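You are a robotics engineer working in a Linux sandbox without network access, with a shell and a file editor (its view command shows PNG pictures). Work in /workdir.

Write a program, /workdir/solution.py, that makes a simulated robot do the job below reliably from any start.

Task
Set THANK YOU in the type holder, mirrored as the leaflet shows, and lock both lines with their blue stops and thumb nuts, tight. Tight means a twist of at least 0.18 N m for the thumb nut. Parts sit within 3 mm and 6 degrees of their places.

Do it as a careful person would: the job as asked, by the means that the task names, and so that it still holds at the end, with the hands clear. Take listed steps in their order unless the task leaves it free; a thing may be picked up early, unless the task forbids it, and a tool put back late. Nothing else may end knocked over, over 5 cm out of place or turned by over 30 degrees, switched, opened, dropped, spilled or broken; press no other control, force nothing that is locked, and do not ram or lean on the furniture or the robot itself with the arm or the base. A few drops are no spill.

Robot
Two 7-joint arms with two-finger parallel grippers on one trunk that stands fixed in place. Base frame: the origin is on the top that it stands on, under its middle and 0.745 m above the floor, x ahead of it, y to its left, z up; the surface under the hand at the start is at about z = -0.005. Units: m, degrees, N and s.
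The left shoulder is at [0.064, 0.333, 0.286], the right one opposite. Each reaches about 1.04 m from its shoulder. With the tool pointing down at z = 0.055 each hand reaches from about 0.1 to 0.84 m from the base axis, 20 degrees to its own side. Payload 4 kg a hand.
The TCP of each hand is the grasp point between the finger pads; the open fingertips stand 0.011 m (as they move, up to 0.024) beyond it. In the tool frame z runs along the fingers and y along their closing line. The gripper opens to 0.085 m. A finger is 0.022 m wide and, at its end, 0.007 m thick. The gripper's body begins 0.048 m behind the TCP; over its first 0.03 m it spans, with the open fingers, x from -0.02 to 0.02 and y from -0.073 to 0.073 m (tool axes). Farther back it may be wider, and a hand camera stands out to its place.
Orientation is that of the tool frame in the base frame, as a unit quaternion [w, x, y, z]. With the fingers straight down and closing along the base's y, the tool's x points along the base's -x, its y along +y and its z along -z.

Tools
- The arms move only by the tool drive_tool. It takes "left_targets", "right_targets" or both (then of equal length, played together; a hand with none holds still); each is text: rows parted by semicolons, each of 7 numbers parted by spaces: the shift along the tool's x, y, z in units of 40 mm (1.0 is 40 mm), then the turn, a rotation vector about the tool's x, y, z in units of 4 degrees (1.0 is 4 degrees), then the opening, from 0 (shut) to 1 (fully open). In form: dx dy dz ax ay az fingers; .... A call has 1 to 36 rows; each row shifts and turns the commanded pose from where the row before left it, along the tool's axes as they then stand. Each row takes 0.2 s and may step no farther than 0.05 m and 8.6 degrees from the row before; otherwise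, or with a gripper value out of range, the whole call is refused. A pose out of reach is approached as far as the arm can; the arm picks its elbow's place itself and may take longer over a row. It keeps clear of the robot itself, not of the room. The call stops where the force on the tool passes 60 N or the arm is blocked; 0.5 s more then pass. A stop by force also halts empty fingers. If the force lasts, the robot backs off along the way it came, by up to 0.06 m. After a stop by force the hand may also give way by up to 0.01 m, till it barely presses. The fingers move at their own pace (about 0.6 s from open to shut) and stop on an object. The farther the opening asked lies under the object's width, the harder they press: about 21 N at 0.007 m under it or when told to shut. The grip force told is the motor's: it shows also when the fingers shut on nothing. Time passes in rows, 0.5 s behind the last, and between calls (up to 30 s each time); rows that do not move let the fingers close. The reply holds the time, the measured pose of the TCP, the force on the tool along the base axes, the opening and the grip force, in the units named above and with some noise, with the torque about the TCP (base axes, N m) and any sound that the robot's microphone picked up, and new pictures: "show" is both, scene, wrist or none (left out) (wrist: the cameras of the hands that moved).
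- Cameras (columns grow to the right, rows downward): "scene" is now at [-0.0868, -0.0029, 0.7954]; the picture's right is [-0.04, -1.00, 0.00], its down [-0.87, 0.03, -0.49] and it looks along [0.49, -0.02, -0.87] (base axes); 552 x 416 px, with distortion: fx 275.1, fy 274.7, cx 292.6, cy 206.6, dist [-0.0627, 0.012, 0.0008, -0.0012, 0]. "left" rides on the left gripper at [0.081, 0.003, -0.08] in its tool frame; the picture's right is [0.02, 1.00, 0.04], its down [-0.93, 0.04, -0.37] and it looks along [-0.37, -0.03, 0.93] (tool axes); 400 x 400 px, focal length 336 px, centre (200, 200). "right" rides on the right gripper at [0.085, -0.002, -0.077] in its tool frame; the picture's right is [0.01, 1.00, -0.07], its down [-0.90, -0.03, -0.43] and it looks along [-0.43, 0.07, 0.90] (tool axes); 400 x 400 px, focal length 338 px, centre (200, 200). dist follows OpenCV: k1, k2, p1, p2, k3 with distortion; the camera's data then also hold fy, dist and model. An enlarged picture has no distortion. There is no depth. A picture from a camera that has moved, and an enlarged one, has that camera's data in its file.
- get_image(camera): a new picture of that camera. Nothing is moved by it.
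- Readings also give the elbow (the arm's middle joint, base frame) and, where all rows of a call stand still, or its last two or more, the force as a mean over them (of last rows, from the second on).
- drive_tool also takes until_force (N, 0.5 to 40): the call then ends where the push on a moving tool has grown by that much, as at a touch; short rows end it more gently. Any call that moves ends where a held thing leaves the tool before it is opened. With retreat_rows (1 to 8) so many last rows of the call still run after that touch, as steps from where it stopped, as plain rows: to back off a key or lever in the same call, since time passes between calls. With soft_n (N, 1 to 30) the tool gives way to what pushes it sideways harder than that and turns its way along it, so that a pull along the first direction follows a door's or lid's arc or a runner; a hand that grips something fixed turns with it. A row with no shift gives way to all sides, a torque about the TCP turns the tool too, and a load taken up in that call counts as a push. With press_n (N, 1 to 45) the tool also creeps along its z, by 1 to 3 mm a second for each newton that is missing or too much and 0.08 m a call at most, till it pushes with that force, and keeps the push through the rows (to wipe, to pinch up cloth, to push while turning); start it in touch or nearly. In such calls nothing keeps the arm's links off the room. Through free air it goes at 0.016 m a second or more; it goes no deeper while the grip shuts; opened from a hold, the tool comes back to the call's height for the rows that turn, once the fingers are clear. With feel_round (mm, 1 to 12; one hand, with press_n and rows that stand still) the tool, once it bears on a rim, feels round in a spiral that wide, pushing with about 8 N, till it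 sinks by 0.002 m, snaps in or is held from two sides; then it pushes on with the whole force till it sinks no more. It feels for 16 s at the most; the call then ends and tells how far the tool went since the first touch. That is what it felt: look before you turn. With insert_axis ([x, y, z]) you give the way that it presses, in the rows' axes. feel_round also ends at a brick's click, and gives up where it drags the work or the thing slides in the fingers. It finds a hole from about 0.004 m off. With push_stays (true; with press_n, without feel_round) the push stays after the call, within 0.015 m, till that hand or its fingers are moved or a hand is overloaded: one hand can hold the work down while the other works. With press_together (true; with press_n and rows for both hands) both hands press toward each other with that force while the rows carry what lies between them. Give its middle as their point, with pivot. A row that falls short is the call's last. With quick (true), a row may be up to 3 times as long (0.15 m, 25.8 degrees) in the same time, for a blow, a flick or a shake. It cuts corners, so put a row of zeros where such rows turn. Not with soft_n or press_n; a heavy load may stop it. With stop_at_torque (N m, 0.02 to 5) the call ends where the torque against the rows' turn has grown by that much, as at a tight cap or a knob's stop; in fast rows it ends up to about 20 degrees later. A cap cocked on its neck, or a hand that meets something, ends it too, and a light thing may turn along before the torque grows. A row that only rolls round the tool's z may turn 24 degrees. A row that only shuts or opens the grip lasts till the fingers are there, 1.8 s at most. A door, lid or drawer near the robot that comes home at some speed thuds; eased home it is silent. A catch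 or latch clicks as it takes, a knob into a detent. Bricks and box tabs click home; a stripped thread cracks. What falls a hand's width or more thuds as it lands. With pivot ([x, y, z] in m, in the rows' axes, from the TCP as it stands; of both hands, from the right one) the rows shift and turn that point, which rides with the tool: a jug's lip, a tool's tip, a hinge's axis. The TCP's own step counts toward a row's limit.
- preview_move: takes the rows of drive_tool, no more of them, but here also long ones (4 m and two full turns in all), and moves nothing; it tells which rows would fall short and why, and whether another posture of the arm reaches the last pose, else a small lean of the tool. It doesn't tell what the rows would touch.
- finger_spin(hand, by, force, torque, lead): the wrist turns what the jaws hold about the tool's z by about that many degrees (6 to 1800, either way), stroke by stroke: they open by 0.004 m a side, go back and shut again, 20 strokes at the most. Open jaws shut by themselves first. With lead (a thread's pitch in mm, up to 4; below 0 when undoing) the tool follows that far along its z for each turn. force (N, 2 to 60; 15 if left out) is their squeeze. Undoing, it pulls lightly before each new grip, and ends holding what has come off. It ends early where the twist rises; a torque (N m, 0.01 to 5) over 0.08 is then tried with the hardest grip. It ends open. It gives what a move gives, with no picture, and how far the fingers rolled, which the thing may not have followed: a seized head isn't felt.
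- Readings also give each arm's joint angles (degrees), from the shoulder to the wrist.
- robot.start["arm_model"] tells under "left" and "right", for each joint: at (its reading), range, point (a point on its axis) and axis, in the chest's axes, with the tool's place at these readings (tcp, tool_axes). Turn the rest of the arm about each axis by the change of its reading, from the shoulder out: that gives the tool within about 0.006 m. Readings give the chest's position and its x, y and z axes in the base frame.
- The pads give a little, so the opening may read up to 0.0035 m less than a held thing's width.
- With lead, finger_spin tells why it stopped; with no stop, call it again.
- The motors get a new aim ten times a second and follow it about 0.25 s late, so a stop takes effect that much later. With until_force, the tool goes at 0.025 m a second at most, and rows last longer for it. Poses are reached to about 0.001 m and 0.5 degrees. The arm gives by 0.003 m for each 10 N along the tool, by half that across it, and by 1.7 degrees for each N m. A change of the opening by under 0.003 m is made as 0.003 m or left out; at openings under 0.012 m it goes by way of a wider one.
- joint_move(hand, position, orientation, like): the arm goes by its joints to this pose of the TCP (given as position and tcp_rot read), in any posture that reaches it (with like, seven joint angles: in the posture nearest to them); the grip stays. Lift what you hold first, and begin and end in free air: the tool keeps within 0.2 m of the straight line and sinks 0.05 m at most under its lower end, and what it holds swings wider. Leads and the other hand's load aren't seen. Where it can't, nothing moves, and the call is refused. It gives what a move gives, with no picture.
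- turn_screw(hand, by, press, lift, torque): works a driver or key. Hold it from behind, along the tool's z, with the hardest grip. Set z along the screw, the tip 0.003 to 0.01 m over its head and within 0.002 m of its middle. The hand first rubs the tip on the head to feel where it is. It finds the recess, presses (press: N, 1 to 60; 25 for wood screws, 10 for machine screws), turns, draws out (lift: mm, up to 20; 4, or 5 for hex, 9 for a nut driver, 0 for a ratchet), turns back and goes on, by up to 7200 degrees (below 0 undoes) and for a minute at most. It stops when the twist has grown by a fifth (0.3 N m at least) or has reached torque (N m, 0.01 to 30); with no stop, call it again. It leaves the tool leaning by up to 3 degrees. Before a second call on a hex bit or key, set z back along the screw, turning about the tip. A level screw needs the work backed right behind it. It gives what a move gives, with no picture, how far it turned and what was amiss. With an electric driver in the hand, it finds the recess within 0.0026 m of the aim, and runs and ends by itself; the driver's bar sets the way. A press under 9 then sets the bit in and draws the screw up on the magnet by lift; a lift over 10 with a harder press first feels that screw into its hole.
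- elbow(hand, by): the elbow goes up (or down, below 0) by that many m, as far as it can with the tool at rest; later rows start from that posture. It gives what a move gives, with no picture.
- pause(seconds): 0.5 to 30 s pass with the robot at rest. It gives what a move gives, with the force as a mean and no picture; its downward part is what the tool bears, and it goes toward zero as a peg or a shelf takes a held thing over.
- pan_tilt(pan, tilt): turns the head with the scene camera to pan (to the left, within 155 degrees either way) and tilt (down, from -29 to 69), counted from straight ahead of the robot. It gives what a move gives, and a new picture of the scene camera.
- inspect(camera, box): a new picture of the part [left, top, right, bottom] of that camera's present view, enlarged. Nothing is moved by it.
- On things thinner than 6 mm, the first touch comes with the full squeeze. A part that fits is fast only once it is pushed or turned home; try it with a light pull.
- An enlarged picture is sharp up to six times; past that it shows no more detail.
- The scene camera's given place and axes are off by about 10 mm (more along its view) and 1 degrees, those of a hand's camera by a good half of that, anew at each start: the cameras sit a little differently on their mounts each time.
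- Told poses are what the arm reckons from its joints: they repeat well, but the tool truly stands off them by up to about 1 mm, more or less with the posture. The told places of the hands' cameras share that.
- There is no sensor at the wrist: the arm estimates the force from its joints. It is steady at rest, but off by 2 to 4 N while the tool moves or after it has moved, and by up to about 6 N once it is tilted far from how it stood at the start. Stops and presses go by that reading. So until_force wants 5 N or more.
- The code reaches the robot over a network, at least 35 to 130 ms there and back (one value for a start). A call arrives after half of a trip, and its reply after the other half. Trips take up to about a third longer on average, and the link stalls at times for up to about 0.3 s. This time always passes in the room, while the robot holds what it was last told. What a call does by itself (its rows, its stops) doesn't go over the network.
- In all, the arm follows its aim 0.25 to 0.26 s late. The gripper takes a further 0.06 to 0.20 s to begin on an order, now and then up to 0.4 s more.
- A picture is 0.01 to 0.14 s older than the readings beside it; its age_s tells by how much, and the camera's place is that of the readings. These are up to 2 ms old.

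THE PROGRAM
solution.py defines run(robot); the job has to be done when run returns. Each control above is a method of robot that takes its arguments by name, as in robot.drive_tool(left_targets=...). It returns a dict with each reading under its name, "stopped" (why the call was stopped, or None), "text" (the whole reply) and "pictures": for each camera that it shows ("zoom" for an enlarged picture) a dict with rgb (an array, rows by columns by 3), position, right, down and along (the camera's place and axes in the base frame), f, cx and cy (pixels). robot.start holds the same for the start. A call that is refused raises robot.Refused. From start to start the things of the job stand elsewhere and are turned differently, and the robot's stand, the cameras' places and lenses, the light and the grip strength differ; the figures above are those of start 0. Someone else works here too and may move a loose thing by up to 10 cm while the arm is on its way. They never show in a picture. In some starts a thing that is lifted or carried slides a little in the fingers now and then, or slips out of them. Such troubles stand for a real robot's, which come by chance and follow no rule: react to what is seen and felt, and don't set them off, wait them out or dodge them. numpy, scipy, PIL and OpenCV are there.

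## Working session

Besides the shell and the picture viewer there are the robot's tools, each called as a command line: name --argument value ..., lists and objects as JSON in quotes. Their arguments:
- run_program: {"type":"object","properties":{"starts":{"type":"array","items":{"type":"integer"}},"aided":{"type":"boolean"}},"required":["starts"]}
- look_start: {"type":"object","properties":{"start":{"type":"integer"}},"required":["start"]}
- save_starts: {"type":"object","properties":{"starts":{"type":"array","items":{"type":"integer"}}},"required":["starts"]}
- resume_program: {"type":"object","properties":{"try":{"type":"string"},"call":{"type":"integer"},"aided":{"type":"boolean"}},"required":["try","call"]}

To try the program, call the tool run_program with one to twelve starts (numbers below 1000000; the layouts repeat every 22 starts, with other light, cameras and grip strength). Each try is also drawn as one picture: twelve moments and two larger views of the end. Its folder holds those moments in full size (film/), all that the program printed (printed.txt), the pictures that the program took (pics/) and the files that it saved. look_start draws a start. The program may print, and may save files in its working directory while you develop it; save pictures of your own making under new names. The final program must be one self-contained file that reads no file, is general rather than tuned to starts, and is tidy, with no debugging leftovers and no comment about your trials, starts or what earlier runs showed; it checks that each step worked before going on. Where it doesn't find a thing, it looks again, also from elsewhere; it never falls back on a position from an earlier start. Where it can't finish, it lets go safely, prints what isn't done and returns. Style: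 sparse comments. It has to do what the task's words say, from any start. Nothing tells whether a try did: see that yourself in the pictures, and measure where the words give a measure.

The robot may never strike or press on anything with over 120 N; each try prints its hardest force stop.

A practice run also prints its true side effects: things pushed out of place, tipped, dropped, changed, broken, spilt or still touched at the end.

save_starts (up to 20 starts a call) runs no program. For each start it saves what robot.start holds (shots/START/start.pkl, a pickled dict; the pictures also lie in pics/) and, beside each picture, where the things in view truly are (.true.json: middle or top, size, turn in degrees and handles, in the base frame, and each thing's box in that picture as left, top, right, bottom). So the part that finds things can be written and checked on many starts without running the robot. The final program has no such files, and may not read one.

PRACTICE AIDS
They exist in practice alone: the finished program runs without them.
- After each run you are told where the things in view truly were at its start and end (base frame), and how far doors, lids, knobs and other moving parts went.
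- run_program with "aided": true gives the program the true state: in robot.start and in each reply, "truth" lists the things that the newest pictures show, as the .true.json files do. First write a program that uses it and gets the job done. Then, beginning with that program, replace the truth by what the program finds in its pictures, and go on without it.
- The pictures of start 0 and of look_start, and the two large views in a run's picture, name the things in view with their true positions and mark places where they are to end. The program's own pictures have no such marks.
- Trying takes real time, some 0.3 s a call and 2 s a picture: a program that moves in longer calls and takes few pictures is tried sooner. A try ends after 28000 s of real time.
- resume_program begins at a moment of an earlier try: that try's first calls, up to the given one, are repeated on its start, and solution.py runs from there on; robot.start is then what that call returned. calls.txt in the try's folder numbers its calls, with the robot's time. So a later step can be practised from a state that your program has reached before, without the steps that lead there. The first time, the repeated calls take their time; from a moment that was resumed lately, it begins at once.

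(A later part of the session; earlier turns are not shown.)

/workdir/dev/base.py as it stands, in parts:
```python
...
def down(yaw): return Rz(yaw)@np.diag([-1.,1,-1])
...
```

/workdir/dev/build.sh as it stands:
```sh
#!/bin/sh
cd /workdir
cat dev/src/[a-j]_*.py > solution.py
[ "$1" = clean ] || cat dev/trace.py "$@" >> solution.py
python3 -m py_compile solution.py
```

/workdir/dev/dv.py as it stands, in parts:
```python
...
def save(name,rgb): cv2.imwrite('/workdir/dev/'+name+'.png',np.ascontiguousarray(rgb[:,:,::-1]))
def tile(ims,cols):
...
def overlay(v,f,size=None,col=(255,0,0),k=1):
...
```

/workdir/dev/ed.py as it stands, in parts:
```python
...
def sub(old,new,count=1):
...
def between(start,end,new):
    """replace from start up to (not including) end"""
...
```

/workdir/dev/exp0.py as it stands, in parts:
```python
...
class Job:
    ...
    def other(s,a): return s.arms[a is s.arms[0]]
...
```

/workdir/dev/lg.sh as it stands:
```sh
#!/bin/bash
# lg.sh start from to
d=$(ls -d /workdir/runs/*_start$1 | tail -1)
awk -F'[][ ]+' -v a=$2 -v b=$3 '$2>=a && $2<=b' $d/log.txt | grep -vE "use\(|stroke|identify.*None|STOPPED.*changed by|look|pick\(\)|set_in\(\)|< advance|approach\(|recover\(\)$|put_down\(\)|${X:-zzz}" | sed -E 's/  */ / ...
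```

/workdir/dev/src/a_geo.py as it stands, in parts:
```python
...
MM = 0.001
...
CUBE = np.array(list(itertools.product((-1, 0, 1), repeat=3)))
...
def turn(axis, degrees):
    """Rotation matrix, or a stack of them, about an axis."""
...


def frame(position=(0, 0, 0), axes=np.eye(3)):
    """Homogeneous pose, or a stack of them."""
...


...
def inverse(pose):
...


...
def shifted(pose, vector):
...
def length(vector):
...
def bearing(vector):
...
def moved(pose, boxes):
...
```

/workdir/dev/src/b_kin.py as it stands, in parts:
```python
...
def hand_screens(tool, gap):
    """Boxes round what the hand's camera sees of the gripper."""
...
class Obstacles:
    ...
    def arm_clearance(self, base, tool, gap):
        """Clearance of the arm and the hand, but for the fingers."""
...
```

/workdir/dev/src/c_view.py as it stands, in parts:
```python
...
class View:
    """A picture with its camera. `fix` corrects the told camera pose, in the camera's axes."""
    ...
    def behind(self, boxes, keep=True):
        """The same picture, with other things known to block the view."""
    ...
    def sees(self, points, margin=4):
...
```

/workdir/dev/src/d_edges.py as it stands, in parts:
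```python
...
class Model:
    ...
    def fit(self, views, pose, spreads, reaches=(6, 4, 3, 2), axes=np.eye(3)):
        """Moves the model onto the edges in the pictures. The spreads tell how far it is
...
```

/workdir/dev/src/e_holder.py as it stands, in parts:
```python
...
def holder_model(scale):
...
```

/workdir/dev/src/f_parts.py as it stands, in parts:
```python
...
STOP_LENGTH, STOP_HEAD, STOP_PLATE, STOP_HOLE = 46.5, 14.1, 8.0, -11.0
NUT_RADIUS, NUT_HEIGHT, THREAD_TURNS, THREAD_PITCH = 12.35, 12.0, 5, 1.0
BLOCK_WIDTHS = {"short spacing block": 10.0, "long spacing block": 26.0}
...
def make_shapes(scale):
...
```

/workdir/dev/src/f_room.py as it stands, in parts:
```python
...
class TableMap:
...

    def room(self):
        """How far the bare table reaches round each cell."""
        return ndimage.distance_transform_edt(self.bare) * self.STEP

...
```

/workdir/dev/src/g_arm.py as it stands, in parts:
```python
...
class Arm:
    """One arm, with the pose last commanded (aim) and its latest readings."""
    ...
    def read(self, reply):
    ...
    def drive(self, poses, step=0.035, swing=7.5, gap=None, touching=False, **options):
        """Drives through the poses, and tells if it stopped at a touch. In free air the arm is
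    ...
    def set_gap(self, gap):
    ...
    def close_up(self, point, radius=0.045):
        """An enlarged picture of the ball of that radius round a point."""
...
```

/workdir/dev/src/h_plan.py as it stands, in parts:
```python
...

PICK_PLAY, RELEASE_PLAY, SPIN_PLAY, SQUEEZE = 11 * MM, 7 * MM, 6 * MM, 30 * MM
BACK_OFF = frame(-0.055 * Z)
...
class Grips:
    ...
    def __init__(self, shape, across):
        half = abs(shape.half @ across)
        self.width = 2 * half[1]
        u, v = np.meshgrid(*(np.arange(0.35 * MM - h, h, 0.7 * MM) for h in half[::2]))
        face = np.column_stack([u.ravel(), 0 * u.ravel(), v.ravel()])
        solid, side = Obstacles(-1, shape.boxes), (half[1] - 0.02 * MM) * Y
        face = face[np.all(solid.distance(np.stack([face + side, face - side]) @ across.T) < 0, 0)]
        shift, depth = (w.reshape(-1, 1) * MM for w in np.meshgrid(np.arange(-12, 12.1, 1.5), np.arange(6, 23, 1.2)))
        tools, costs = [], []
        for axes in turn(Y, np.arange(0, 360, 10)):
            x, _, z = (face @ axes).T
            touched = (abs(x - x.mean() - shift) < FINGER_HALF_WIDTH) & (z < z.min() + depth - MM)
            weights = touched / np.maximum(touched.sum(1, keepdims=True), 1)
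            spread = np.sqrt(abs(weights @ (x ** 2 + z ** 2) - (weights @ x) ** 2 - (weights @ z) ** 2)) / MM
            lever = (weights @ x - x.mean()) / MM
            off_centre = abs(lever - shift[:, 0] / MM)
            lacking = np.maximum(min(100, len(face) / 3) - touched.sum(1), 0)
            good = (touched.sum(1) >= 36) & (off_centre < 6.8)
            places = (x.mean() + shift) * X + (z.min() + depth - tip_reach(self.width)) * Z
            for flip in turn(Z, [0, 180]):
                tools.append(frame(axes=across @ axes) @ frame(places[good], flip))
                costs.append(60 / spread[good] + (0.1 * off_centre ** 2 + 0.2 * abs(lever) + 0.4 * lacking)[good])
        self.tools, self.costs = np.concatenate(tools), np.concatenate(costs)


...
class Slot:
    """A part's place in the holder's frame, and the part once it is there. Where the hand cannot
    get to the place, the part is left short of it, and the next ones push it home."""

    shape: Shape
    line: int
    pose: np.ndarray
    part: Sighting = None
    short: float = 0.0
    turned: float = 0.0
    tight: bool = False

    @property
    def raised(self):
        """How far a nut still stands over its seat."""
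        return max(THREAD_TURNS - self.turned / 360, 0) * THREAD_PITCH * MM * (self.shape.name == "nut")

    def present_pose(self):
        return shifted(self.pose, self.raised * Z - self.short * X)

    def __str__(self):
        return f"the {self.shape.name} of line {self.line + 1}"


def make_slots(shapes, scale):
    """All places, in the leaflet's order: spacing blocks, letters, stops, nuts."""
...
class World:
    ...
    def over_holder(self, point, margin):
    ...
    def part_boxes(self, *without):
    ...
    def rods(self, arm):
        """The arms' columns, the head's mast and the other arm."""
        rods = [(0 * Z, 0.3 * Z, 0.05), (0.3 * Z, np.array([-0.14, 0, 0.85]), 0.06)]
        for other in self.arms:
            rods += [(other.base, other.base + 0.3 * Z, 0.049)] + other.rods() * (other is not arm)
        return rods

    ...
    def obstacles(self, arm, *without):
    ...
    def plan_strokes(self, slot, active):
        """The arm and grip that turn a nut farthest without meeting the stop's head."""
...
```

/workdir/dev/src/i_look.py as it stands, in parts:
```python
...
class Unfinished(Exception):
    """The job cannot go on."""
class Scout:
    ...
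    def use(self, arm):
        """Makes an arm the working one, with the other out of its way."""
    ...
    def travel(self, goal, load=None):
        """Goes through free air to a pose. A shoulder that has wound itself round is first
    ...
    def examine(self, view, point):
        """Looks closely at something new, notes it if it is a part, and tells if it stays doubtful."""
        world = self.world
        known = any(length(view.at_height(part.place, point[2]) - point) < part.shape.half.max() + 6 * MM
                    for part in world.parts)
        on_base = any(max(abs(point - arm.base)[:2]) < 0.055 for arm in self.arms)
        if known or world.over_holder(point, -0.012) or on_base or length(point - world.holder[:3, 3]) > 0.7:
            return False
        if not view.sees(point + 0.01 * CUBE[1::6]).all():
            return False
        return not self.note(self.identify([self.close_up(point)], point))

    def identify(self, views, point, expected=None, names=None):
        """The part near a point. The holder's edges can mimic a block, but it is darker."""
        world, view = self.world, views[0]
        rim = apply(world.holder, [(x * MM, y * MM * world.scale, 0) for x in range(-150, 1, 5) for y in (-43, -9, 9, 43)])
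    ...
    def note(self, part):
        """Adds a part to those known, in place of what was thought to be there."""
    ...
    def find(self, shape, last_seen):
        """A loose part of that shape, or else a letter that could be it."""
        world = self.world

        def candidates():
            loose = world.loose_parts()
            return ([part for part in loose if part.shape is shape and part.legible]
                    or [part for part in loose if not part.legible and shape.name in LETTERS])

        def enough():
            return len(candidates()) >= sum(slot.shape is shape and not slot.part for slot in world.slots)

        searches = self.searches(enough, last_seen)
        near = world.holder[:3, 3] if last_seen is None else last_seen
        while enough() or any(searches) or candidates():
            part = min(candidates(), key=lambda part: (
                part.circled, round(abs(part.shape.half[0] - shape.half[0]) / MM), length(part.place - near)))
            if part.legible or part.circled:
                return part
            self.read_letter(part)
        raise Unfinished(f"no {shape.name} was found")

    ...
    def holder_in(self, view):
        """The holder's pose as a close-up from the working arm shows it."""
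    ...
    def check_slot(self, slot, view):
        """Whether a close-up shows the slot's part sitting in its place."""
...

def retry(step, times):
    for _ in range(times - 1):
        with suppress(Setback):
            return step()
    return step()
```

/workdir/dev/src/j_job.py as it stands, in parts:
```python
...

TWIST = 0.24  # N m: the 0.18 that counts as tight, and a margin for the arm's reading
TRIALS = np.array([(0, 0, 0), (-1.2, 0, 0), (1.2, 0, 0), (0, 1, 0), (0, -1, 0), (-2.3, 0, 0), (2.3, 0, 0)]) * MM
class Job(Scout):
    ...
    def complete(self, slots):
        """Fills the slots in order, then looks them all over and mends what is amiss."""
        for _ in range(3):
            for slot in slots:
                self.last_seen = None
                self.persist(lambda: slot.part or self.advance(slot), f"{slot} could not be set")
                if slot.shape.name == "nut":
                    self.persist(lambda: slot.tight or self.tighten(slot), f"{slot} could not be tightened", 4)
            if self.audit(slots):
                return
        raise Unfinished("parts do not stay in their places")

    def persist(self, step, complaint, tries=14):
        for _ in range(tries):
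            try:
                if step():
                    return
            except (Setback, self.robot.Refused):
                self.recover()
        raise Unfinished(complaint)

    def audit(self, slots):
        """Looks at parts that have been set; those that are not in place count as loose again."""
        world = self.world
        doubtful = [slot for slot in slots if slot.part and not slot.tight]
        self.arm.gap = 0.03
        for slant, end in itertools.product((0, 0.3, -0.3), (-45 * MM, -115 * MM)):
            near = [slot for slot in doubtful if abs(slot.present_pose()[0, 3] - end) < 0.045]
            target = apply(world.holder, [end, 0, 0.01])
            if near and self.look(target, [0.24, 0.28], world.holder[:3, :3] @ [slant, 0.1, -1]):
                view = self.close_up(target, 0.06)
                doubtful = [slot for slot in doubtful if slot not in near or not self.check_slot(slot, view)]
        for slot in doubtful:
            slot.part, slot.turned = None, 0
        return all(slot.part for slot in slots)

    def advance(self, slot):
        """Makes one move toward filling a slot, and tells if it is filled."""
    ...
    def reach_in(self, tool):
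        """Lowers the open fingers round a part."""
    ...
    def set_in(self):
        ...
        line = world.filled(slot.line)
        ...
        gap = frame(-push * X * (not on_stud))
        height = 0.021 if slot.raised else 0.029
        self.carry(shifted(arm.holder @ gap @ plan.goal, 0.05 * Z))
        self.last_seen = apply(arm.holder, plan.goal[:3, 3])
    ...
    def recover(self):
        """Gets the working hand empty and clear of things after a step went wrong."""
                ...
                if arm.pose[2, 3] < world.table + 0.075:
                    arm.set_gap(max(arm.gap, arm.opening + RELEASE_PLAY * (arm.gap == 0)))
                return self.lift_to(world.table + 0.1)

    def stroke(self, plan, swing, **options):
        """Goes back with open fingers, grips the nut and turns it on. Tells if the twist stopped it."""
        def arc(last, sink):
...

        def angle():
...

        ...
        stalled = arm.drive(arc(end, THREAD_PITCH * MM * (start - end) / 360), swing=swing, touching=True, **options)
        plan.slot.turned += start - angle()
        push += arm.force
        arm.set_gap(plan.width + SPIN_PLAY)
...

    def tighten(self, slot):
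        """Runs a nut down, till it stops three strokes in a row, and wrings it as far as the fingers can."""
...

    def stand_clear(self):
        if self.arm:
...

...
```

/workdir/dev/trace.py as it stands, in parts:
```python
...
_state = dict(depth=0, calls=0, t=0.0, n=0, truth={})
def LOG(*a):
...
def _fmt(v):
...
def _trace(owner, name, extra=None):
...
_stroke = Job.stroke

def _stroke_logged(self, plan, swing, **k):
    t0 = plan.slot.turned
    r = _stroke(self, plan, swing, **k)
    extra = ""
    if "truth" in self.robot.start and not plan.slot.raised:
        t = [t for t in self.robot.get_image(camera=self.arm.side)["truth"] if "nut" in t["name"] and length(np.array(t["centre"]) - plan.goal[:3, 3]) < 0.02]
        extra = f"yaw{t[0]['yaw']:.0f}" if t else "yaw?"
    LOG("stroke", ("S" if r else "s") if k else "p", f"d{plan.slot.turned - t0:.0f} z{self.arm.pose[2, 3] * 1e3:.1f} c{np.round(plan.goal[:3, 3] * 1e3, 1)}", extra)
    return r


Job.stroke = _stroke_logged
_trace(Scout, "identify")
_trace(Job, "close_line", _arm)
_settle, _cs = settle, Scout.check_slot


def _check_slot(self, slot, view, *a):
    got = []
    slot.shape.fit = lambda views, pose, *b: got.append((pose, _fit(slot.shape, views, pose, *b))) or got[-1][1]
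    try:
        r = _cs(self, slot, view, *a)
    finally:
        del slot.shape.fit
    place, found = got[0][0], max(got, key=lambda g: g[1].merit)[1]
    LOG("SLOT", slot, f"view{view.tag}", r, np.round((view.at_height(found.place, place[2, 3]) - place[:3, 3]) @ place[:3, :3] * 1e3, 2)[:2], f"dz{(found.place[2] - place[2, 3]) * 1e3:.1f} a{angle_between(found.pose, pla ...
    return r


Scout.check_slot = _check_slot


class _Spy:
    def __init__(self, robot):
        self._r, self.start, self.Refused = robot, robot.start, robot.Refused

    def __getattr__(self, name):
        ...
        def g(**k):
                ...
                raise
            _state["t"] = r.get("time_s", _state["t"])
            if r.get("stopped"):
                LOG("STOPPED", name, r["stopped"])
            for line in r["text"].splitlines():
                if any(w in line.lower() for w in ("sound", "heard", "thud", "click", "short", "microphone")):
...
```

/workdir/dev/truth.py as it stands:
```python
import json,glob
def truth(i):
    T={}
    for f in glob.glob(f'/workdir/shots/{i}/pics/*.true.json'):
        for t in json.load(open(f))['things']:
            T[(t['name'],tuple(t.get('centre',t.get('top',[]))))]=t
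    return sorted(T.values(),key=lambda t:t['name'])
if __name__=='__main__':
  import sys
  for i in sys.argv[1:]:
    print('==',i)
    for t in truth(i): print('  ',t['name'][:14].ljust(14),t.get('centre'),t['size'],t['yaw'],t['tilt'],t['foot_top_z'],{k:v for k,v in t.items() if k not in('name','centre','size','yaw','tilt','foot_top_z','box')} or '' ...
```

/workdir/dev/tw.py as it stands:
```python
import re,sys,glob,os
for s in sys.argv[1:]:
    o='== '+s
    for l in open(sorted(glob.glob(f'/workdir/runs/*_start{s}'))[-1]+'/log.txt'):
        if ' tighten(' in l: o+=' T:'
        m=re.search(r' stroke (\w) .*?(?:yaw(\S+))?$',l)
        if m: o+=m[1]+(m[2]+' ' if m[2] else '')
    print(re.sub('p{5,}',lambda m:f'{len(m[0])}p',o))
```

```bash
cd /workdir && cat > dev/t20.py <<'EOF'
exec(open('/workdir/dev/dv.py').read())
fix=pickle.load(open(sorted(glob.glob('runs/021_start8/v031*.pkl'))[-1],'rb'))['fix']
sc=1.008;shapes=make_shapes(sc);slots=make_slots(shapes,sc);hm=holder_model(sc)
H=frame([.5,.27,.0104],turn(Z,41.7));slot=slots[-2]
ims=[];o=''
for k in range(36):
    pic,pose,op,t=pickle.load(open(f'runs/025_start8/n{k:02d}.pkl','rb'))
    v=View(pic,fix,hand_screens(pose,op))
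    others=[b for s in slots[:-2] for b in moved(H@s.pose,s.shape.boxes)]
    v=v.behind(others+moved(shifted(H,-1.5*MM*Z),hm.boxes))
    seat=H@slot.pose
    fits=[slot.shape.fit([v],shifted(seat,r*MM*Z),[1,1,1,0,0,0]) for r in range(-1,7)]
    f=max(fits,key=merit_of)
    # where the line of sight passes the stud's axis
    ray=f.place-v.eye;s=(seat[:2,3]-v.eye[:2])@ray[:2]/(ray[:2]@ray[:2]);z=(v.eye+s*ray)[2]-seat[2,3]
    o+=f"{k}:{z*1e3:.2f}/{(t['centre'][2]-seat[2,3])*1e3:.1f}/{t['yaw']:.0f}/s{f.share:.2f} "
    if k in(0,12,30): ims.append(overlay(v,f,400))
print(o);save('a',tile(ims,3))
EOF
python3 dev/t20.py
```

```text
0:4.07/5.5/-141/s0.76 1:3.54/4.5/143/s0.79 2:3.43/4.5/66/s0.81 3:3.15/4.5/-12/s0.77 4:2.68/4.5/-90/s0.74 5:2.40/3.5/-168/s0.77 6:2.15/3.5/114/s0.79 7:2.20/3.5/37/s0.77 8:2.19/3.5/-41/s0.76 9:1.92/3.5/-119/s0.77 10:1.63/2.5/163/s0.80 11:1.36/2.5/85/s0.80 12:0.80/2.5/6/s0.77 13:0.97/2.5/-71/s0.74 14:0.82/1.5/-149/s0.76 15:0.34/1.5/134/s0.81 16:0.15/1.5/56/s0.80 17:-0.15/1.5/-23/s0.77 18:-0.28/1.5/-102/s0.80 19:-0.54/0.5/-179/s0.78 20:-0.66/0.5/104/s0.81 21:-0.78/0.5/27/s0.80 22:-0.99/0.5/-51/s0.78 23:-1.37/-0.5/-130/s0.37 24:-1.28/-0.5/-159/s0.36 25:-1.20/-0.5/-159/s0.80 26:-1.53/-0.5/-159/s0.79 27:-1.50/-0.5/-160/s0.77 28:-1.26/-0.5/-160/s0.80 29:-1.63/-0.5/-160/s0.81 30:-1.72/-0.5/-160/s0.77 31:-1.46/-0.5/-160/s0.80 32:-1.31/-0.5/-161/s0.80 33:-1.57/-0.5/-161/s0.81 34:-1.57/-0.5/-161/s0.78 35:-1.60/-0.5/-161/s0.79 
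```

View /workdir/dev/a.png

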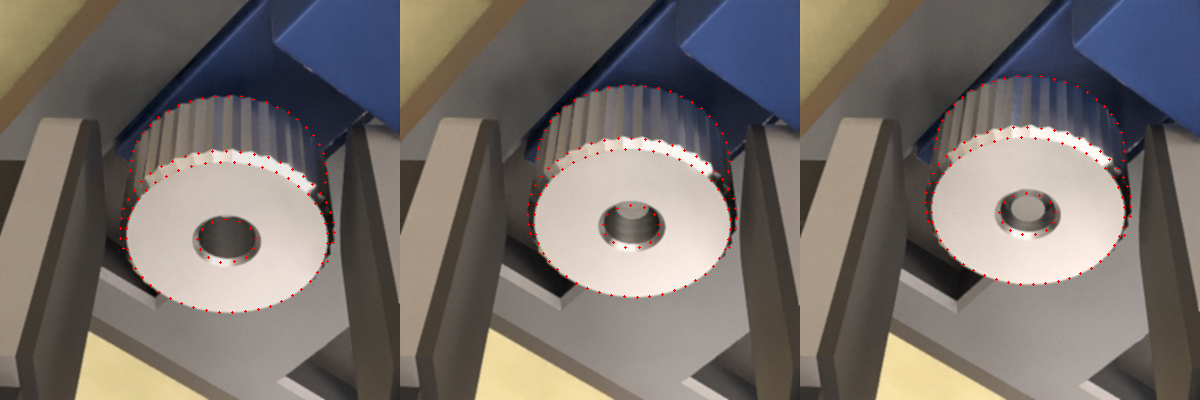

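```bash
cd /workdir && cat > dev/t20.py <<'EOF'
exec(open('/workdir/dev/dv.py').read())
fix=pickle.load(open(sorted(glob.glob('runs/021_start8/v031*.pkl'))[-1],'rb'))['fix']
sc=1.008;shapes=make_shapes(sc);slots=make_slots(shapes,sc);hm=holder_model(sc)
H=frame([.5,.27,.0104],turn(Z,41.7));slot=slots[-2];stop=slots[-4]
R=[]
def rise(v,f,seat):
    ray=f.place-v.eye;s=(seat[:2,3]-v.eye[:2])@ray[:2]/(ray[:2]@ray[:2]);return ((v.eye+s*ray)[2]-seat[2,3])*1e3
for k in range(36):
    pic,pose,op,t=pickle.load(open(f'runs/025_start8/n{k:02d}.pkl','rb'))
    v0=View(pic,fix,hand_screens(pose,op)).behind(moved(shifted(H,-1.5*MM*Z),hm.boxes))
    B=lambda *w:[b for s in slots[:-1] if s not in w for b in moved(H@s.pose,s.shape.boxes)]
    seat=H@slot.pose
    f=max([slot.shape.fit([v0.behind(B(slot))],shifted(seat,r*MM*Z),[1,1,1,0,0,0]) for r in np.arange(-2,7,.7)],key=merit_of)
    h=max([hm.fit([v0.behind(B())],H@frame(s*MM),[1.5,1.5,.1,0,0,.1],(4,3,2)) for s in CUBE[1::3]*1.2],key=merit_of)
    g=max([stop.shape.fit([v0.behind(B(stop))],H@frame(s*MM)@stop.pose,[1.5,1.5,.1,0,0,1]) for s in CUBE[1::3]*1.0],key=merit_of)
    R.append((rise(v0,f,seat),rise(v0,f,h.pose@slot.pose),rise(v0,f,g.pose@inverse(stop.pose)@slot.pose),f.share,h.share,g.share))
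R=np.array(R);np.set_printoptions(precision=2)
for c in R.T[:3]: print(c, 'sd seated %.3f'%c[24:].std())
print(R[:,3:].min(0))
EOF
python3 dev/t20.py
```

```text
[ 4.07  3.54  3.43  3.15  2.64  2.41  2.16  2.2   2.18  1.92  1.63  1.36  0.79  0.97  0.82  0.34  0.15 -0.14 -0.29 -0.54 -0.66 -0.79 -1.   -1.88 -1.88 -1.2  -1.53 -1.5
 -1.26 -1.63 -1.72 -1.47 -1.31 -1.57 -1.58 -1.59] sd seated 0.187
[ 5.12  5.08  4.86  2.09  1.7   1.52  3.92  3.76  0.86  3.33  3.09  2.84  2.66  2.48  2.22  1.99  1.8   1.58  1.32  1.12  0.9   0.65 -2.2   0.28  0.2   0.13 -2.6   0.21
  0.2   0.25  0.21  0.21  0.18  0.22  0.19  0.25] sd seated 0.777
[ 6.5   5.25  4.37  5.04  3.03  4.63  4.11  3.68  3.07  3.3   3.06  2.77  2.81  2.28  2.23  1.32  1.95  1.98  0.73  1.6   1.2   1.15  1.53  0.47 -1.65 -1.24 -0.17 -0.57
 -0.38 -1.83 -0.4  -0.5   1.   -0.56  0.73  0.53] sd seated 0.844
[0.74 0.66 0.47]
```

```bash
cd /workdir && cat dev/t11.py && grep -n "stop" runs/024_start11/log.txt | grep -E "identify|find|choose" | tail -6 | cut -c1-230
```

```text
exec(open('/workdir/dev/t5.py').read().split('def job')[0])
from truth import truth
def setup(st):
    start=pickle.load(open(f'shots/{st}/start.pkl','rb'));R=type('R',(),dict(start=start));arms=[Arm(R,'left'),Arm(R,'right')];w=World(arms)
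    T={(t['name'],tuple(np.round(t['centre'][:2],2))):t for k in range(st,85,22) for t in truth(k)}
    for f in glob.glob(f'runs/00[89]_start{st}/data.pkl'): T.update({(t['name'],tuple(np.round(t['centre'][:2],2))):t for t in pickle.load(open(f,'rb'))['truth'].values()})
    T=list(T.values());L=[t for t in T if t['name']=='leaflet'];w.table=min(t['foot_top_z'][0] for t in T)
    w.scale=np.mean([t['size'][0]/.0465 for t in T if t['name']=='end stop'] or [.96]);H=spot_holder(View(start['pictures']['scene']),[0.25,0,0.012],0.7,0.004)[0][1];H[2,3]=w.table+.0183*w.scale
    w.holder=H;w.holder_model=holder_model(w.scale);w.shapes=make_shapes(w.scale);w.slots=make_slots(w.shapes,w.scale)
    for l in L: w.leaflet+=leaflet_boxes(frame([*l['centre'][:2],w.table],turn(Z,l['yaw']))@frame([0,-l['size'][1]/2,0],turn(X,60)),l['size'][0])
    mid=apply(H,HOLDER_MIDDLE);w.map=TableMap(mid*[1,1,0]+w.table*Z);q=apply(inverse(H),w.map.cells)-HOLDER_MIDDLE;w.map.bare=(abs(q[...,0])<.45)&(q[...,1]>-.15)&(q[...,1]<.3)
    for t in T:
        n=nm(t['name'])
        if n in w.shapes and not any(length(p.place-t['centre'])<.015 for p in w.parts):
            ax=turn(Z,t['yaw'])@turn(Y,t['tilt'] if t['tilt']>45 else 0);sh=w.shapes[n];w.parts.append(Sighting(sh,frame([*t['centre'][:2],t['foot_top_z'][0]-sh.foot(frame(axes=ax))],ax)))
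    for a in arms: a.pose=from_polar(a.base,[110*a.sign,.4,.45,0,0,0]);a.elbow=elbow_up(a.base,a.pose)[1]
    J=Job.__new__(Job);J.world=w;J.arm=min(arms,key=lambda a:abs(length(mid-a.base)-.42));J.arm.holder=H
    return J,w,H
def sim(st):
    J,w,H=setup(st);o=f'{st}:';t0=time.time();pl=None
    for slot in w.slots:
        c=[p for p in w.loose_parts() if p.shape is slot.shape];o+=' '+slot.shape.name[:2]
        if not c: p=Sighting(slot.shape,H);w.parts.append(p);o+='?'
        else:
            p=c[0]
            for k in range(4):
                try: pl=J.choose_plan(p,slot)
                except Unfinished: o+='!!UNREACH';break
                if not pl: o+='!!NONE';break
                J.arm=pl.arm;pl.arm.holder=H;g=(H@pl.goal if pl.slot else pl.goal);a,b=lean_of(p.pose@pl.grip),lean_of(g@pl.grip)
                o+=('' if pl.slot else '~')+pl.arm.side[0]+(f'({a:.0f},{b:.0f})' if a+b>1 else '')
                w.parts.remove(p)
                if plan_route(pl.arm.base,shifted(p.pose@pl.grip,.04*Z),shifted(g@pl.grip,.05*Z),w.obstacles(pl.arm),pl.width) is None: o+='!!ROUTE'+str([np.round(to_polar(pl.arm.base,q)*[1,100,100,1,1,1]).astype(int).tolist() for q in (p.pose@pl.grip,g@pl.grip)]).replace(' ','')
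                w.parts.append(p)
                if pl.slot: break
                p.pose=pl.goal;p.relays+=1
        slot.part=p;slot.short=pl.short if c and pl else 0;o+=f'-{slot.short*1e3:.0f}'*bool(slot.short)
        for q in w.filled(slot.line): q.short=min(q.short,slot.short);q.part.pose=H@q.present_pose()
        if slot.shape.name=='nut':
            pl=w.plan_strokes(slot,J.arm);o+=f'[{pl.arm.side[0]}{lean_of(pl.grip):.0f} {np.ptp(pl.sweep)}]' if pl else '!!SPIN'
    return o+f' {time.time()-t0:.0f}s'
if __name__=='__main__':
    from multiprocessing import Pool
    for o in Pool(2).imap(sim,[int(a) for a in sys.argv[1:]] or range(22)): print(o,flush=True)
825:[ 663   1215s]   find(stop, [ 0.0509 -0.4228  0.0027]) = <stop [  50.9 -422.8    2.7] yaw165.2 tilt0 s0.96 m172>  
826:[ 663   1215s]   choose_plan(the stop of line 2) = <plan right c388 grip[-9.4  0.  17.2] lean50 -> table [ 0.35  -0.804  0.003]>  
840:[ 674   1226s]   find(stop, [ 0.0509 -0.4228  0.0027]) = <stop [  50.9 -422.8    2.7] yaw165.2 tilt0 s0.96 m172>  
841:[ 674   1226s]   choose_plan(the stop of line 2) = <plan right c413 grip[-9.4  0.  17.2] lean50 -> table [ 0.35  -0.804  0.003]>  
855:[ 685   1236s]   find(stop, [ 0.0509 -0.4228  0.0027]) = <stop [  50.9 -422.8    2.7] yaw165.2 tilt0 s0.96 m172>  
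856:[ 685   1236s]   choose_plan(the stop of line 2) = <plan right c438 grip[-9.4  0.  17.2] lean50 -> table [ 0.35  -0.804  0.003]>  
```

```bash
cd /workdir && cat > dev/e.py <<'EOF'
from ed import *
sub("PICK_PLAY, RELEASE_PLAY, SPIN_PLAY, SQUEEZE = 11 * MM, 7 * MM, 6 * MM, 30 * MM","PICK_PLAY, RELEASE_PLAY, SPIN_PLAY = 11 * MM, 7 * MM, 6 * MM")
sub("np.meshgrid(np.arange(-12, 12.1, 1.5), np.arange(6, 23, 1.2))","np.meshgrid(np.arange(-15, 15.1, 1.5), np.arange(6, 23, 1.2))")
sub("""            lacking = np.maximum(min(100, len(face) / 3) - touched.sum(1), 0)
            good = (touched.sum(1) >= 36) & (off_centre < 6.8)
""","""            lacking = np.maximum(min(100, len(face) / 3) - touched.sum(1), 0) + 60 * np.maximum(off_centre - 6.5, 0)
            good = (touched.sum(1) >= 36) & (off_centre < 8.5)
""")
sub("(other.base, other.base + 0.3 * Z, 0.049)","(other.base, other.base + 0.3 * Z, 0.055)")
sub('''    turned: float = 0.0
    tight: bool = False

    @property
    def raised(self):
        """How far a nut still stands over its seat."""
        return max(THREAD_TURNS - self.turned / 360, 0) * THREAD_PITCH * MM * (self.shape.name == "nut")
''','''    raised: float = 0.0
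    tight: bool = False
''')
sub('''    """A part's place in the holder's frame, and the part once it is there. Where the hand cannot
    get to the place, the part is left short of it, and the next ones push it home."""''',
'''    """A part's place in the holder's frame, and the part once it is there. Where the hand cannot get to
    the place, the part is left short of it, and the next ones push it home. A nut is raised till run down."""''')
sub("NUT_RADIUS, NUT_HEIGHT, THREAD_TURNS, THREAD_PITCH = 12.35, 12.0, 5, 1.0","NUT_RADIUS, NUT_HEIGHT, THREAD_LENGTH, THREAD_PITCH = 12.35, 12.0, 5.0, 1.0")
sub("""                self.persist(lambda: slot.part or self.advance(slot), f"{slot} could not be set")
                if slot.shape.name == "nut":
                    self.persist(lambda: slot.tight or self.tighten(slot), f"{slot} could not be tightened", 4)
""","""                self.persist(slot)
""")
between("    def persist(self","    def audit(",'''    def persist(self, slot):
        """Sets a slot's part, and tightens it if it is a nut, starting over after each setback."""
        for _ in range(16):
            try:
                if slot.part or self.advance(slot):
                    if slot.shape.name != "nut" or slot.tight or self.tighten(slot):
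                        return
            except (Setback, self.robot.Refused):
                self.recover()
        raise Unfinished(f"{slot} could not be {'tightened' if slot.part else 'set'}")

''')
sub("            slot.part, slot.turned = None, 0\n","            slot.part = None\n")
sub("""        height = 0.021 if slot.raised else 0.029
""","""        slot.raised = THREAD_LENGTH * MM * (slot.shape.name == "nut")
        height = 0.021 if slot.raised else 0.029
""")
sub("""                    arm.set_gap(max(arm.gap, arm.opening + RELEASE_PLAY * (arm.gap == 0)))
""","""                    arm.set_gap(max(arm.gap, arm.opening + RELEASE_PLAY * (arm.gap == 0)))
                    ways = np.stack([shifted(arm.aim, 0.05 * Z), arm.aim @ BACK_OFF])
                    order = np.argsort(-world.obstacles(arm).arm_clearance(arm.base, ways, arm.gap))
                    arm.drive([ways[order[attempt % 2]]], step=0.012)
""")
sub("        plan.slot.turned += start - angle()\n","")
between("    def tighten(self","    def stand_clear(",'''    def run_down(self, plan):
        """Turns a nut till it is seen to sink no farther, and tells if it is then on its seat."""
        slot, before = plan.slot, np.inf
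        for _ in range(8):
            turns = max(slot.raised / (THREAD_PITCH * MM), 0.75)
            for _ in range(int(np.ceil(360 * turns / np.ptp(plan.sweep)))):
                self.stroke(plan, 8.4)
            slot.raised = self.nut_height(slot, self.close_up(slot.part.place))
            if abs(before - slot.raised) < 0.3 * THREAD_PITCH * MM:
                return slot.raised < 2 * MM
            before = slot.raised
        return False

    def tighten(self, slot):
        """Runs a nut down, feels twice that it bears the twist, and wrings it as far as the fingers can."""
        plan = self.world.plan_strokes(slot, self.arm)
        if not plan:
            raise Unfinished(f"no hand can turn {slot}")
        self.use(plan.arm)
        arm = self.arm
        arm.gap = plan.width + SPIN_PLAY
        self.travel(arm.holder @ slot.pose @ plan.grip @ frame(-0.03 * Z))
        view = self.close_up(slot.part.place)
        if not self.check_slot(slot, view):
            if not self.audit([slot]):
                return False
            arm.gap = plan.width + SPIN_PLAY
            self.travel(arm.holder @ slot.pose @ plan.grip @ frame(-0.03 * Z))
        plan.goal = self.holder_in(view.behind(self.world.part_boxes())) @ slot.pose
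        self.reach_in(plan.goal @ plan.grip)
        if self.run_down(plan):
            stalls = (self.stroke(plan, 4.2, stop_at_torque=TWIST) for _ in range(10))
            bears = any(stalls) and any(stalls)
            for _ in range(3):
                self.stroke(plan, 4.2)
            slot.tight = bears
        arm.drive([arm.aim @ BACK_OFF], step=0.012)
        return slot.tight

''')
sub('''

def retry(step, times):''','''
    def nut_height(self, slot, view):
        """How far a close-up shows a nut standing over its seat."""
        seat = self.holder_in(view.behind(self.world.part_boxes())) @ slot.pose
        views = [view.behind(self.world.part_boxes(slot.part))]
        axes = turn(Z, bearing(seat[:3, 3] - view.eye))
        found = max((slot.shape.fit(views, shifted(seat, rise * MM * Z), [1, 1, 1, 0, 0, 0])
                     for rise in np.arange(-1, THREAD_LENGTH + 2, 0.7)), key=merit_of)
        ray = (found.place - view.eye) @ axes
        return view.eye[2] + ray[2] / ray[0] * length((seat[:3, 3] - view.eye)[:2]) - seat[2, 3]


def retry(step, times):''')
sub("TWIST = 0.24 ","TWIST = 0.22 ")
sub("""        if not view.sees(point + 0.01 * CUBE[1::6]).all():
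            return False
        return not self.note(self.identify([self.close_up(point)], point))
""","""        if not view.sees(point + 0.01 * CUBE[1::6]).all():
            return False
        part = self.identify([self.close_up(point)], point)
        if part and part.share < 0.88 and not world.map.surrounds(part.place) and not world.over_holder(part.place, 0.03):
            return True
        return not self.note(part)
""")
sub("""    def room(self):""",'''    def surrounds(self, point):
        """Whether there is table, or the board on it, round a point."""
        table = self.bare | self.brown & (self.range < 0.45)
        return np.sum(table & (length((self.cells - point)[..., :2]) < 0.055)) > 20

    def room(self):''')
sub("""                part.circled, round(abs(part.shape.half[0] - shape.half[0]) / MM), length(part.place - near)))""",
"""                part.circled, round(abs(part.shape.half[0] - shape.half[0]) / MM),
                length(part.place - near) + 3 * max(0.85 - part.share, 0)))""")
s=open('/workdir/dev/trace.py').read()
i=s.index("def _stroke_logged");j=s.index("Job.stroke = ")
s=s[:i]+'''def _stroke_logged(self, plan, swing, **k):
    r = _stroke(self, plan, swing, **k)
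    extra = ""
    if "truth" in self.robot.start and swing < 5:
        t = [t for t in self.robot.get_image(camera=self.arm.side)["truth"] if "nut" in t["name"] and length(np.array(t["centre"]) - plan.goal[:3, 3]) < 0.02]
        extra = f"yaw{t[0]['yaw']:.0f}" if t else "yaw?"
    LOG("stroke", ("S" if r else "s") if k else "p", f"g{_state.get('grip', 0):.1f} T{_state.get('twist', 0):.2f} z{self.arm.pose[2, 3] * 1e3:.1f} c{np.round(plan.goal[:3, 3] * 1e3, 1)}", extra)
    return r


_set_gap = Arm.set_gap


def _set_gap_logged(self, gap):
    before, _state["grip"] = self.torque[2], _state["last"][self.side + "_grip_force"]
    _set_gap(self, gap)
    _state["twist"] = before - self.torque[2]


Arm.set_gap = _set_gap_logged
_drive = Arm.drive


def _drive_logged(self, poses, *a, **k):
    try:
        return _drive(self, poses, *a, **k)
    except Setback as e:
        if "fell short" in str(e):
            LOG("SHORT", _fmt(self.pose), "goal", _fmt(poses[-1]), np.round(self.joints).astype(int), _state["last"]["text"][:200].replace("\\n", " "))
        raise


Arm.drive = _drive_logged
_trace(Scout, "nut_height")
'''+s[j:]
s=s.replace('''            _state["t"] = r.get("time_s", _state["t"])
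''','''            _state["t"] = r.get("time_s", _state["t"])
            if "left_grip_force" in r:
                _state["last"] = r
''')
open('/workdir/dev/trace.py','w').write(s)
open('/workdir/dev/tw.py','w').write('''import re,sys,glob,os
import numpy as np
for s in sys.argv[1:]:
    o='== '+s;G=[];T=[]
    for l in open(sorted(glob.glob(f'/workdir/runs/*_start{s}'))[-1]+'/log.txt'):
        if ' tighten(' in l: o+=' T:';T=[]
        m=re.search(r' stroke (\\w) g(\\S+) T(\\S+) .*?(?:yaw(\\S+))?$',l)
        if m: o+=m[1]+(m[4]+' ' if m[4] else '');G.append(float(m[2]));T.append((m[1],float(m[3])))
        m=re.search(r'nut_height.*= (\\S+)',l)
        if m: o+='[%.1f]'%(float(m[1])*1e3)
        if '< tighten' in l and len(T)>12: o+=' (%.2f>%.2f)'%(np.mean([t for k,t in T[:10]]),np.mean([t for k,t in T if k=='p'][-5:]))
    print(re.sub('p{4,}',lambda m:f'{len(m[0])}p',o),'g%.0f'%np.mean(G or [0]))
''')
EOF
python3 dev/e.py && dev/build.sh && sed -i "s/o+=f'\[{pl.arm.side\[0\]}{lean_of(pl.grip):.0f} {np.ptp(pl.sweep)}\]' if pl/o+=f'[{pl.arm.side[0]}{lean_of(pl.grip):.0f} {np.ptp(pl.sweep)} v{np.degrees(np.arccos(unit((pl.grip@pl.arm.mount())[:3,3])[2])):.0f}]' if pl/" dev/t11.py && time OMP_NUM_THREADS=1 python3 dev/t11.py
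```

```text
0: sh~l(10,10)l lol Tl Hl Al Nl Kl Yl Ol Ul stl st!!NONE nul[l0 78 v38] nul[l0 78 v38] 185s
1: shr(20,20) lo~r(30,30)r Tr(10,10) Hr Ar(10,10) Nr(10,10) Kr(10,10) Yr(10,10) Or(10,10) Ur(10,10) str(10,10) str(20,20) nur(20,20)[l0 90 v38] nur(20,20)[r20 60 v57] 82s
2: shr lor Tr H~r~r(50,40)r Ar Nr Kr Yr Or Ur st~r(10,10)r str(20,20) nur(10,10)[r0 78 v40] nu~r(30,30)r(10,10)[r10 75 v49] 131s
3: sh~r(20,20)r lor(20,20) Tr Hr Ar Nr Kr Yr Or Ur str str nur[r0 78 v38] nur(10,10)[r0 78 v38] 96s
4: shr(20,20) lor(10,10) Tr H~r(40,50)r Ar Nr Kr Yr Or Ur(10,10) str str(10,10) nu~r(30,30)r(10,10)[l0 78 v38] nur(20,20)[l0 84 v38] 116s
5: shr lor(20,20) Tr Hr A~r(30,30)r(10,10) Nr(10,10) Kr(20,20) Yr(10,10) Or(10,10) Ur(20,20) st~r(20,20)r(10,10) st~r(20,20)r(20,20) nur(10,10)[l0 84 v37] nul[l0 84 v37] 112s
6: shr(40,40)-72 lor(20,20)!!ROUTE[[77,53,3,10,17,150],[78,50,4,6,-19,18]]-32 T~r(10,10)r(30,30)-64 H~ll(30,30)-48 Al(40,40) Nl(30,30) K~l(10,10)~ll(30,30) Yr(30,30) O~ll(30,30) U~l(40,50)~l~l(30,60)~l stl(30,30) str(10,10) nur[r10 90 v27] nur[r0 48 v38] 247s
7: shr(20,20) lor(20,20) Tr Hr Ar Nr Kr Yr Or(20,20) Ur(10,10) str st~ll(10,10) nul(10,10)[l0 84 v37] nu?[l0 84 v37] 73s
Still running in the background as job /tmp/bash_jobs.1000/6d325913440b (pid 6578).
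```

```bash
cd /workdir && grep -n "stop" runs/024_start0/log.txt | grep -E "find|choose" | tail -6 | cut -c1-200; N=14 dev/lg.sh 11 663 675; grep -E "choose_plan" runs/024_start6/log.txt | sed -E 's/.*choose_plan//; s/ of line//g; s/ spacing block//g; s/grip\[[^]]*\] //' | cut -c1-90 | tr '\n' ' '
```

```text
306:[ 276    513s]   find(stop, None) = <stop [225.7  14.5   7.2] yaw120.1 tilt14 s0.90 m106>  
307:[ 276    513s]   choose_plan(the stop of line 1) = <plan left c21 grip[12.4  0.  24.9] lean0 -> the stop of line 1>  (3.0s)
324:[ 293    547s]   find(stop, None) = <stop [ 206.3 -115.3    4.9] yaw-132.7 tilt0 s0.89 m133>  
325:[ 293    547s]   choose_plan(the stop of line 2) = <plan left c19 grip[12.4  0.  24.9] lean0 -> the stop of line 2>  (2.1s)
[ 663] TEXT right hand : row 1 (row 1: the arm would meet the robot's body; short by 0.012 m and 0.0 degrees)
[ 663] recover()  
[ 663] advance(the stop of line 2)
[ 663] find(stop, [ 0.0509 -0.4228 0.0027]) = <stop [ 50.9 -422.8 2.7] yaw165.2 tilt0 s0.96 m172> 
[ 663] choose_plan(the stop of line 2) = <plan right c388 grip[-9.4 0. 17.2] lean50 -> table [ 0.35 -0.804 0.003]> 
[ 664] TEXT right hand : row 1 (row 1: the arm would meet the robot's body; short by 0.025 m and 0.0 degrees)
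[ 664] travel([ 121.5 -482.8 56. ]h165.2l50.0) !! the right arm fell short
[ 664] < approach !! the right arm fell short
[ 666] TEXT right hand : row 1 (row 1: the arm would meet the robot's body; short by 0.012 m and 0.0 degrees)
[ 668] TEXT right hand : row 1 (row 1: the arm would meet the robot's body; short by 0.012 m and 0.0 degrees)
[ 670] TEXT right hand : row 1 (row 1: the arm would meet the robot's body; short by 0.012 m and 0.0 degrees)
[ 672] TEXT right hand : row 1 (row 1: the arm would meet the robot's body; short by 0.012 m and 0.0 degrees)
[ 674] TEXT right hand : row 1 (row 1: the arm would meet the robot's body; short by 0.012 m and 0.0 degrees)
[ 674] recover()  
(the short 1) = <plan right c91 lean30 -> the short 1>  (14.9s) (the short 1) = <plan left c52 lean10 -> table [ 0.327 -0.081  0.003]>  (14.7s) (the short 1) = <plan left c45 lean0 -> table [ 0.207 -0.001  0.003]>  (16.2s) (the short 1) = <plan left c55 lean150 -> table [-0.043  0.679  0.003]>  (15.0s) (the short 1) = <plan left c59 lean140 -> table [-0.043  0.679  0.003]>  (14.7s) (the short 1) = <plan left c92 lean30 -> the short 1>  (15.5s) (the long 2) = <plan left c25 lean10 -> table [-0.043  0.679  0.003]>  (19.0s) (the long 2) = <plan left c75 lean40 -> the long 2>  (3.6s) (the long 2) = <plan left c75 lean40 -> the long 2>  (3.6s) (the T 1) = <plan left c80 lean30 -> the T 1>  (8.0s) (the H 1) = <plan left c77 lean40 -> the H 1>  (10.0s) (the A 1) = <plan left c60 lean40 -> the A 1>   (the N 1) = <plan left c54 lean30 -> the N 1>  (2.6s) (the K 1) = <plan left c21 lean10 -> table [0.077 0.699 0.004]>  (3.2s) (the K 1) = <plan left c50 lean30 -> the K 1>  (1.7s) (the Y 2) = <plan left c20 lean0 -> table [0.077 0.699 0.004]>  (5.0s) (the Y 2) = <plan left c63 lean40 -> the Y 2>  (1.9s) (the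 O 2) = <plan left c52 lean30 -> the O 2>  (3.6s) (the U 2) = <plan left c212 lean140 -> table [0.257 0.669 0.004]>  (3.1s) (the U 2) = <plan left c214 lean140 -> table [0.257 0.669 0.004]>  (3.0s) (the U 2) = <plan left c91 lean40 -> table [0.347 0.109 0.004]>  (3.0s) (the U 2) = <plan left c48 lean30 -> the U 2>  (2.2s) (the stop 1) = <plan right c88 lean30 -> the stop 1>  (1.4s) (the stop 2) = <plan right c30 lean0 -> the stop 2>  (1.4s) (the nut 1) = <plan right c33 lean0 -> the nut 1>  (9.2s) (the nut 2) = <plan right c27 lean0 -> the nut 2>  (14.2s) 
```

```bash
tail -n +9 /tmp/bash_jobs.1000/6d325913440b/stdout; cd /workdir; python3 - <<'EOF'
import sys;sys.path.insert(0,'dev')
from truth import truth
for k in (0,22,44,66): print(k,[(t['centre'],t['yaw'],t['tilt']) for t in truth(k) if 'stop' in t['name']])
EOF
```

```text
8: shl lol Tl Hl(20,20) Al Nl Kl Yl Ol Ul stl stl nul[l0 78 v41] nul[l0 78 v41] 147s
9: shr lor(10,10) Tr Hr Ar Nr Kr Y~r(30,30)r Or Ur str(20,20) str nur(10,10)[r0 84 v37] nur(20,20)[r0 84 v37] 110s
10: shl(10,10) lol Tl Hl Al Nl Kl Yl Ol Ul stl st~rl nul[l0 78 v38] nul[l0 78 v38] 120s
11: sh~r(40,40)r lor(20,20) Tr Hr(10,10) Ar(10,10) Nl(10,10) Kr(10,10) Yr(10,10) Or(10,10) Ur(20,20) st~r(40,40)r(20,20) st~r(30,30)r(20,20) nul[l0 84 v39] nur(20,20)[r30 78 v65] 81s
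12: shr lor Tr Hr Ar N~r(30,30)r Kr Yr Or Ur str st~r(30,30)r nur(10,10)[r0 78 v36] nur[r10 84 v45] 106s
13: shr lor(10,10) Tr Hr A~r(10,10)r Nr Kr Yr Or Ur st~r(10,10)r str(10,10) nur[r0 84 v37] nur(30,30)[r10 66 v47] 109s
14: shl lol Tl Hl Al Nl Kl Yl Ol Ul stl stl nul[l0 78 v38] nul[l0 78 v38] 137s
15: shr lor Tr Hr Ar Nr(10,10) K? Yr Or Ur str st~l(10,10)r nur(20,20)[r0 78 v38] nu?[r0 78 v38] 51s
16: sh~r(30,30)r lor Tr Hr Ar(20,20) Nr Kr Y~r(30,30)r Or Ur(10,10) st~r(40,40)r st~r(30,30)r(10,10) nur(10,10)[l0 84 v37] nur(20,20)[l0 84 v37] 92s
17: shr lo~r(30,30)r T~r(30,30)r Hr(10,10) Ar Nr Kr Yr(10,10) Or Ur stl(10,10) st~r(40,40)r(10,10) nur(10,10)[r10 84 v49] nur(10,10)[r10 75 v49] 97s
18: shr lor(10,10) T~r(20,20)r Hr Ar Nr(20,20) Kr Yr Or Ur str(10,10) st~rr(10,10) nur[r10 84 v48] nur(10,10)[r10 66 v48] 107s
19: shr(20,20) lor T? Hr Ar(10,10) Nr Kr Y? Or Ur st~r(20,20)r stl(10,10) nur[r0 66 v39] nul[l0 84 v39] 89s
0 [([0.206, -0.115, 0.004], -133.0, 0), ([0.224, 0.013, 0.007], 120.0, 14)]
22 [([0.206, -0.115, 0.004], -133.0, 0), ([0.224, 0.013, 0.007], 120.0, 14)]
44 [([0.206, -0.115, 0.004], -133.0, 0), ([0.224, 0.013, 0.007], 120.0, 14)]
66 [([0.206, -0.115, 0.004], -133.0, 0), ([0.224, 0.013, 0.007], 120.0, 14)]
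```

```bash
cd /workdir; sleep 60; tail -n +21 /tmp/bash_jobs.1000/6d325913440b/stdout; dev/build.sh
```

```text
20: sh~ll lol Tl Hl Al Nl Kl Yl Ol(10,10) Ul(10,10) stl stl nul(20,20)[l0 78 v36] nul[l0 78 v36] 105s
```

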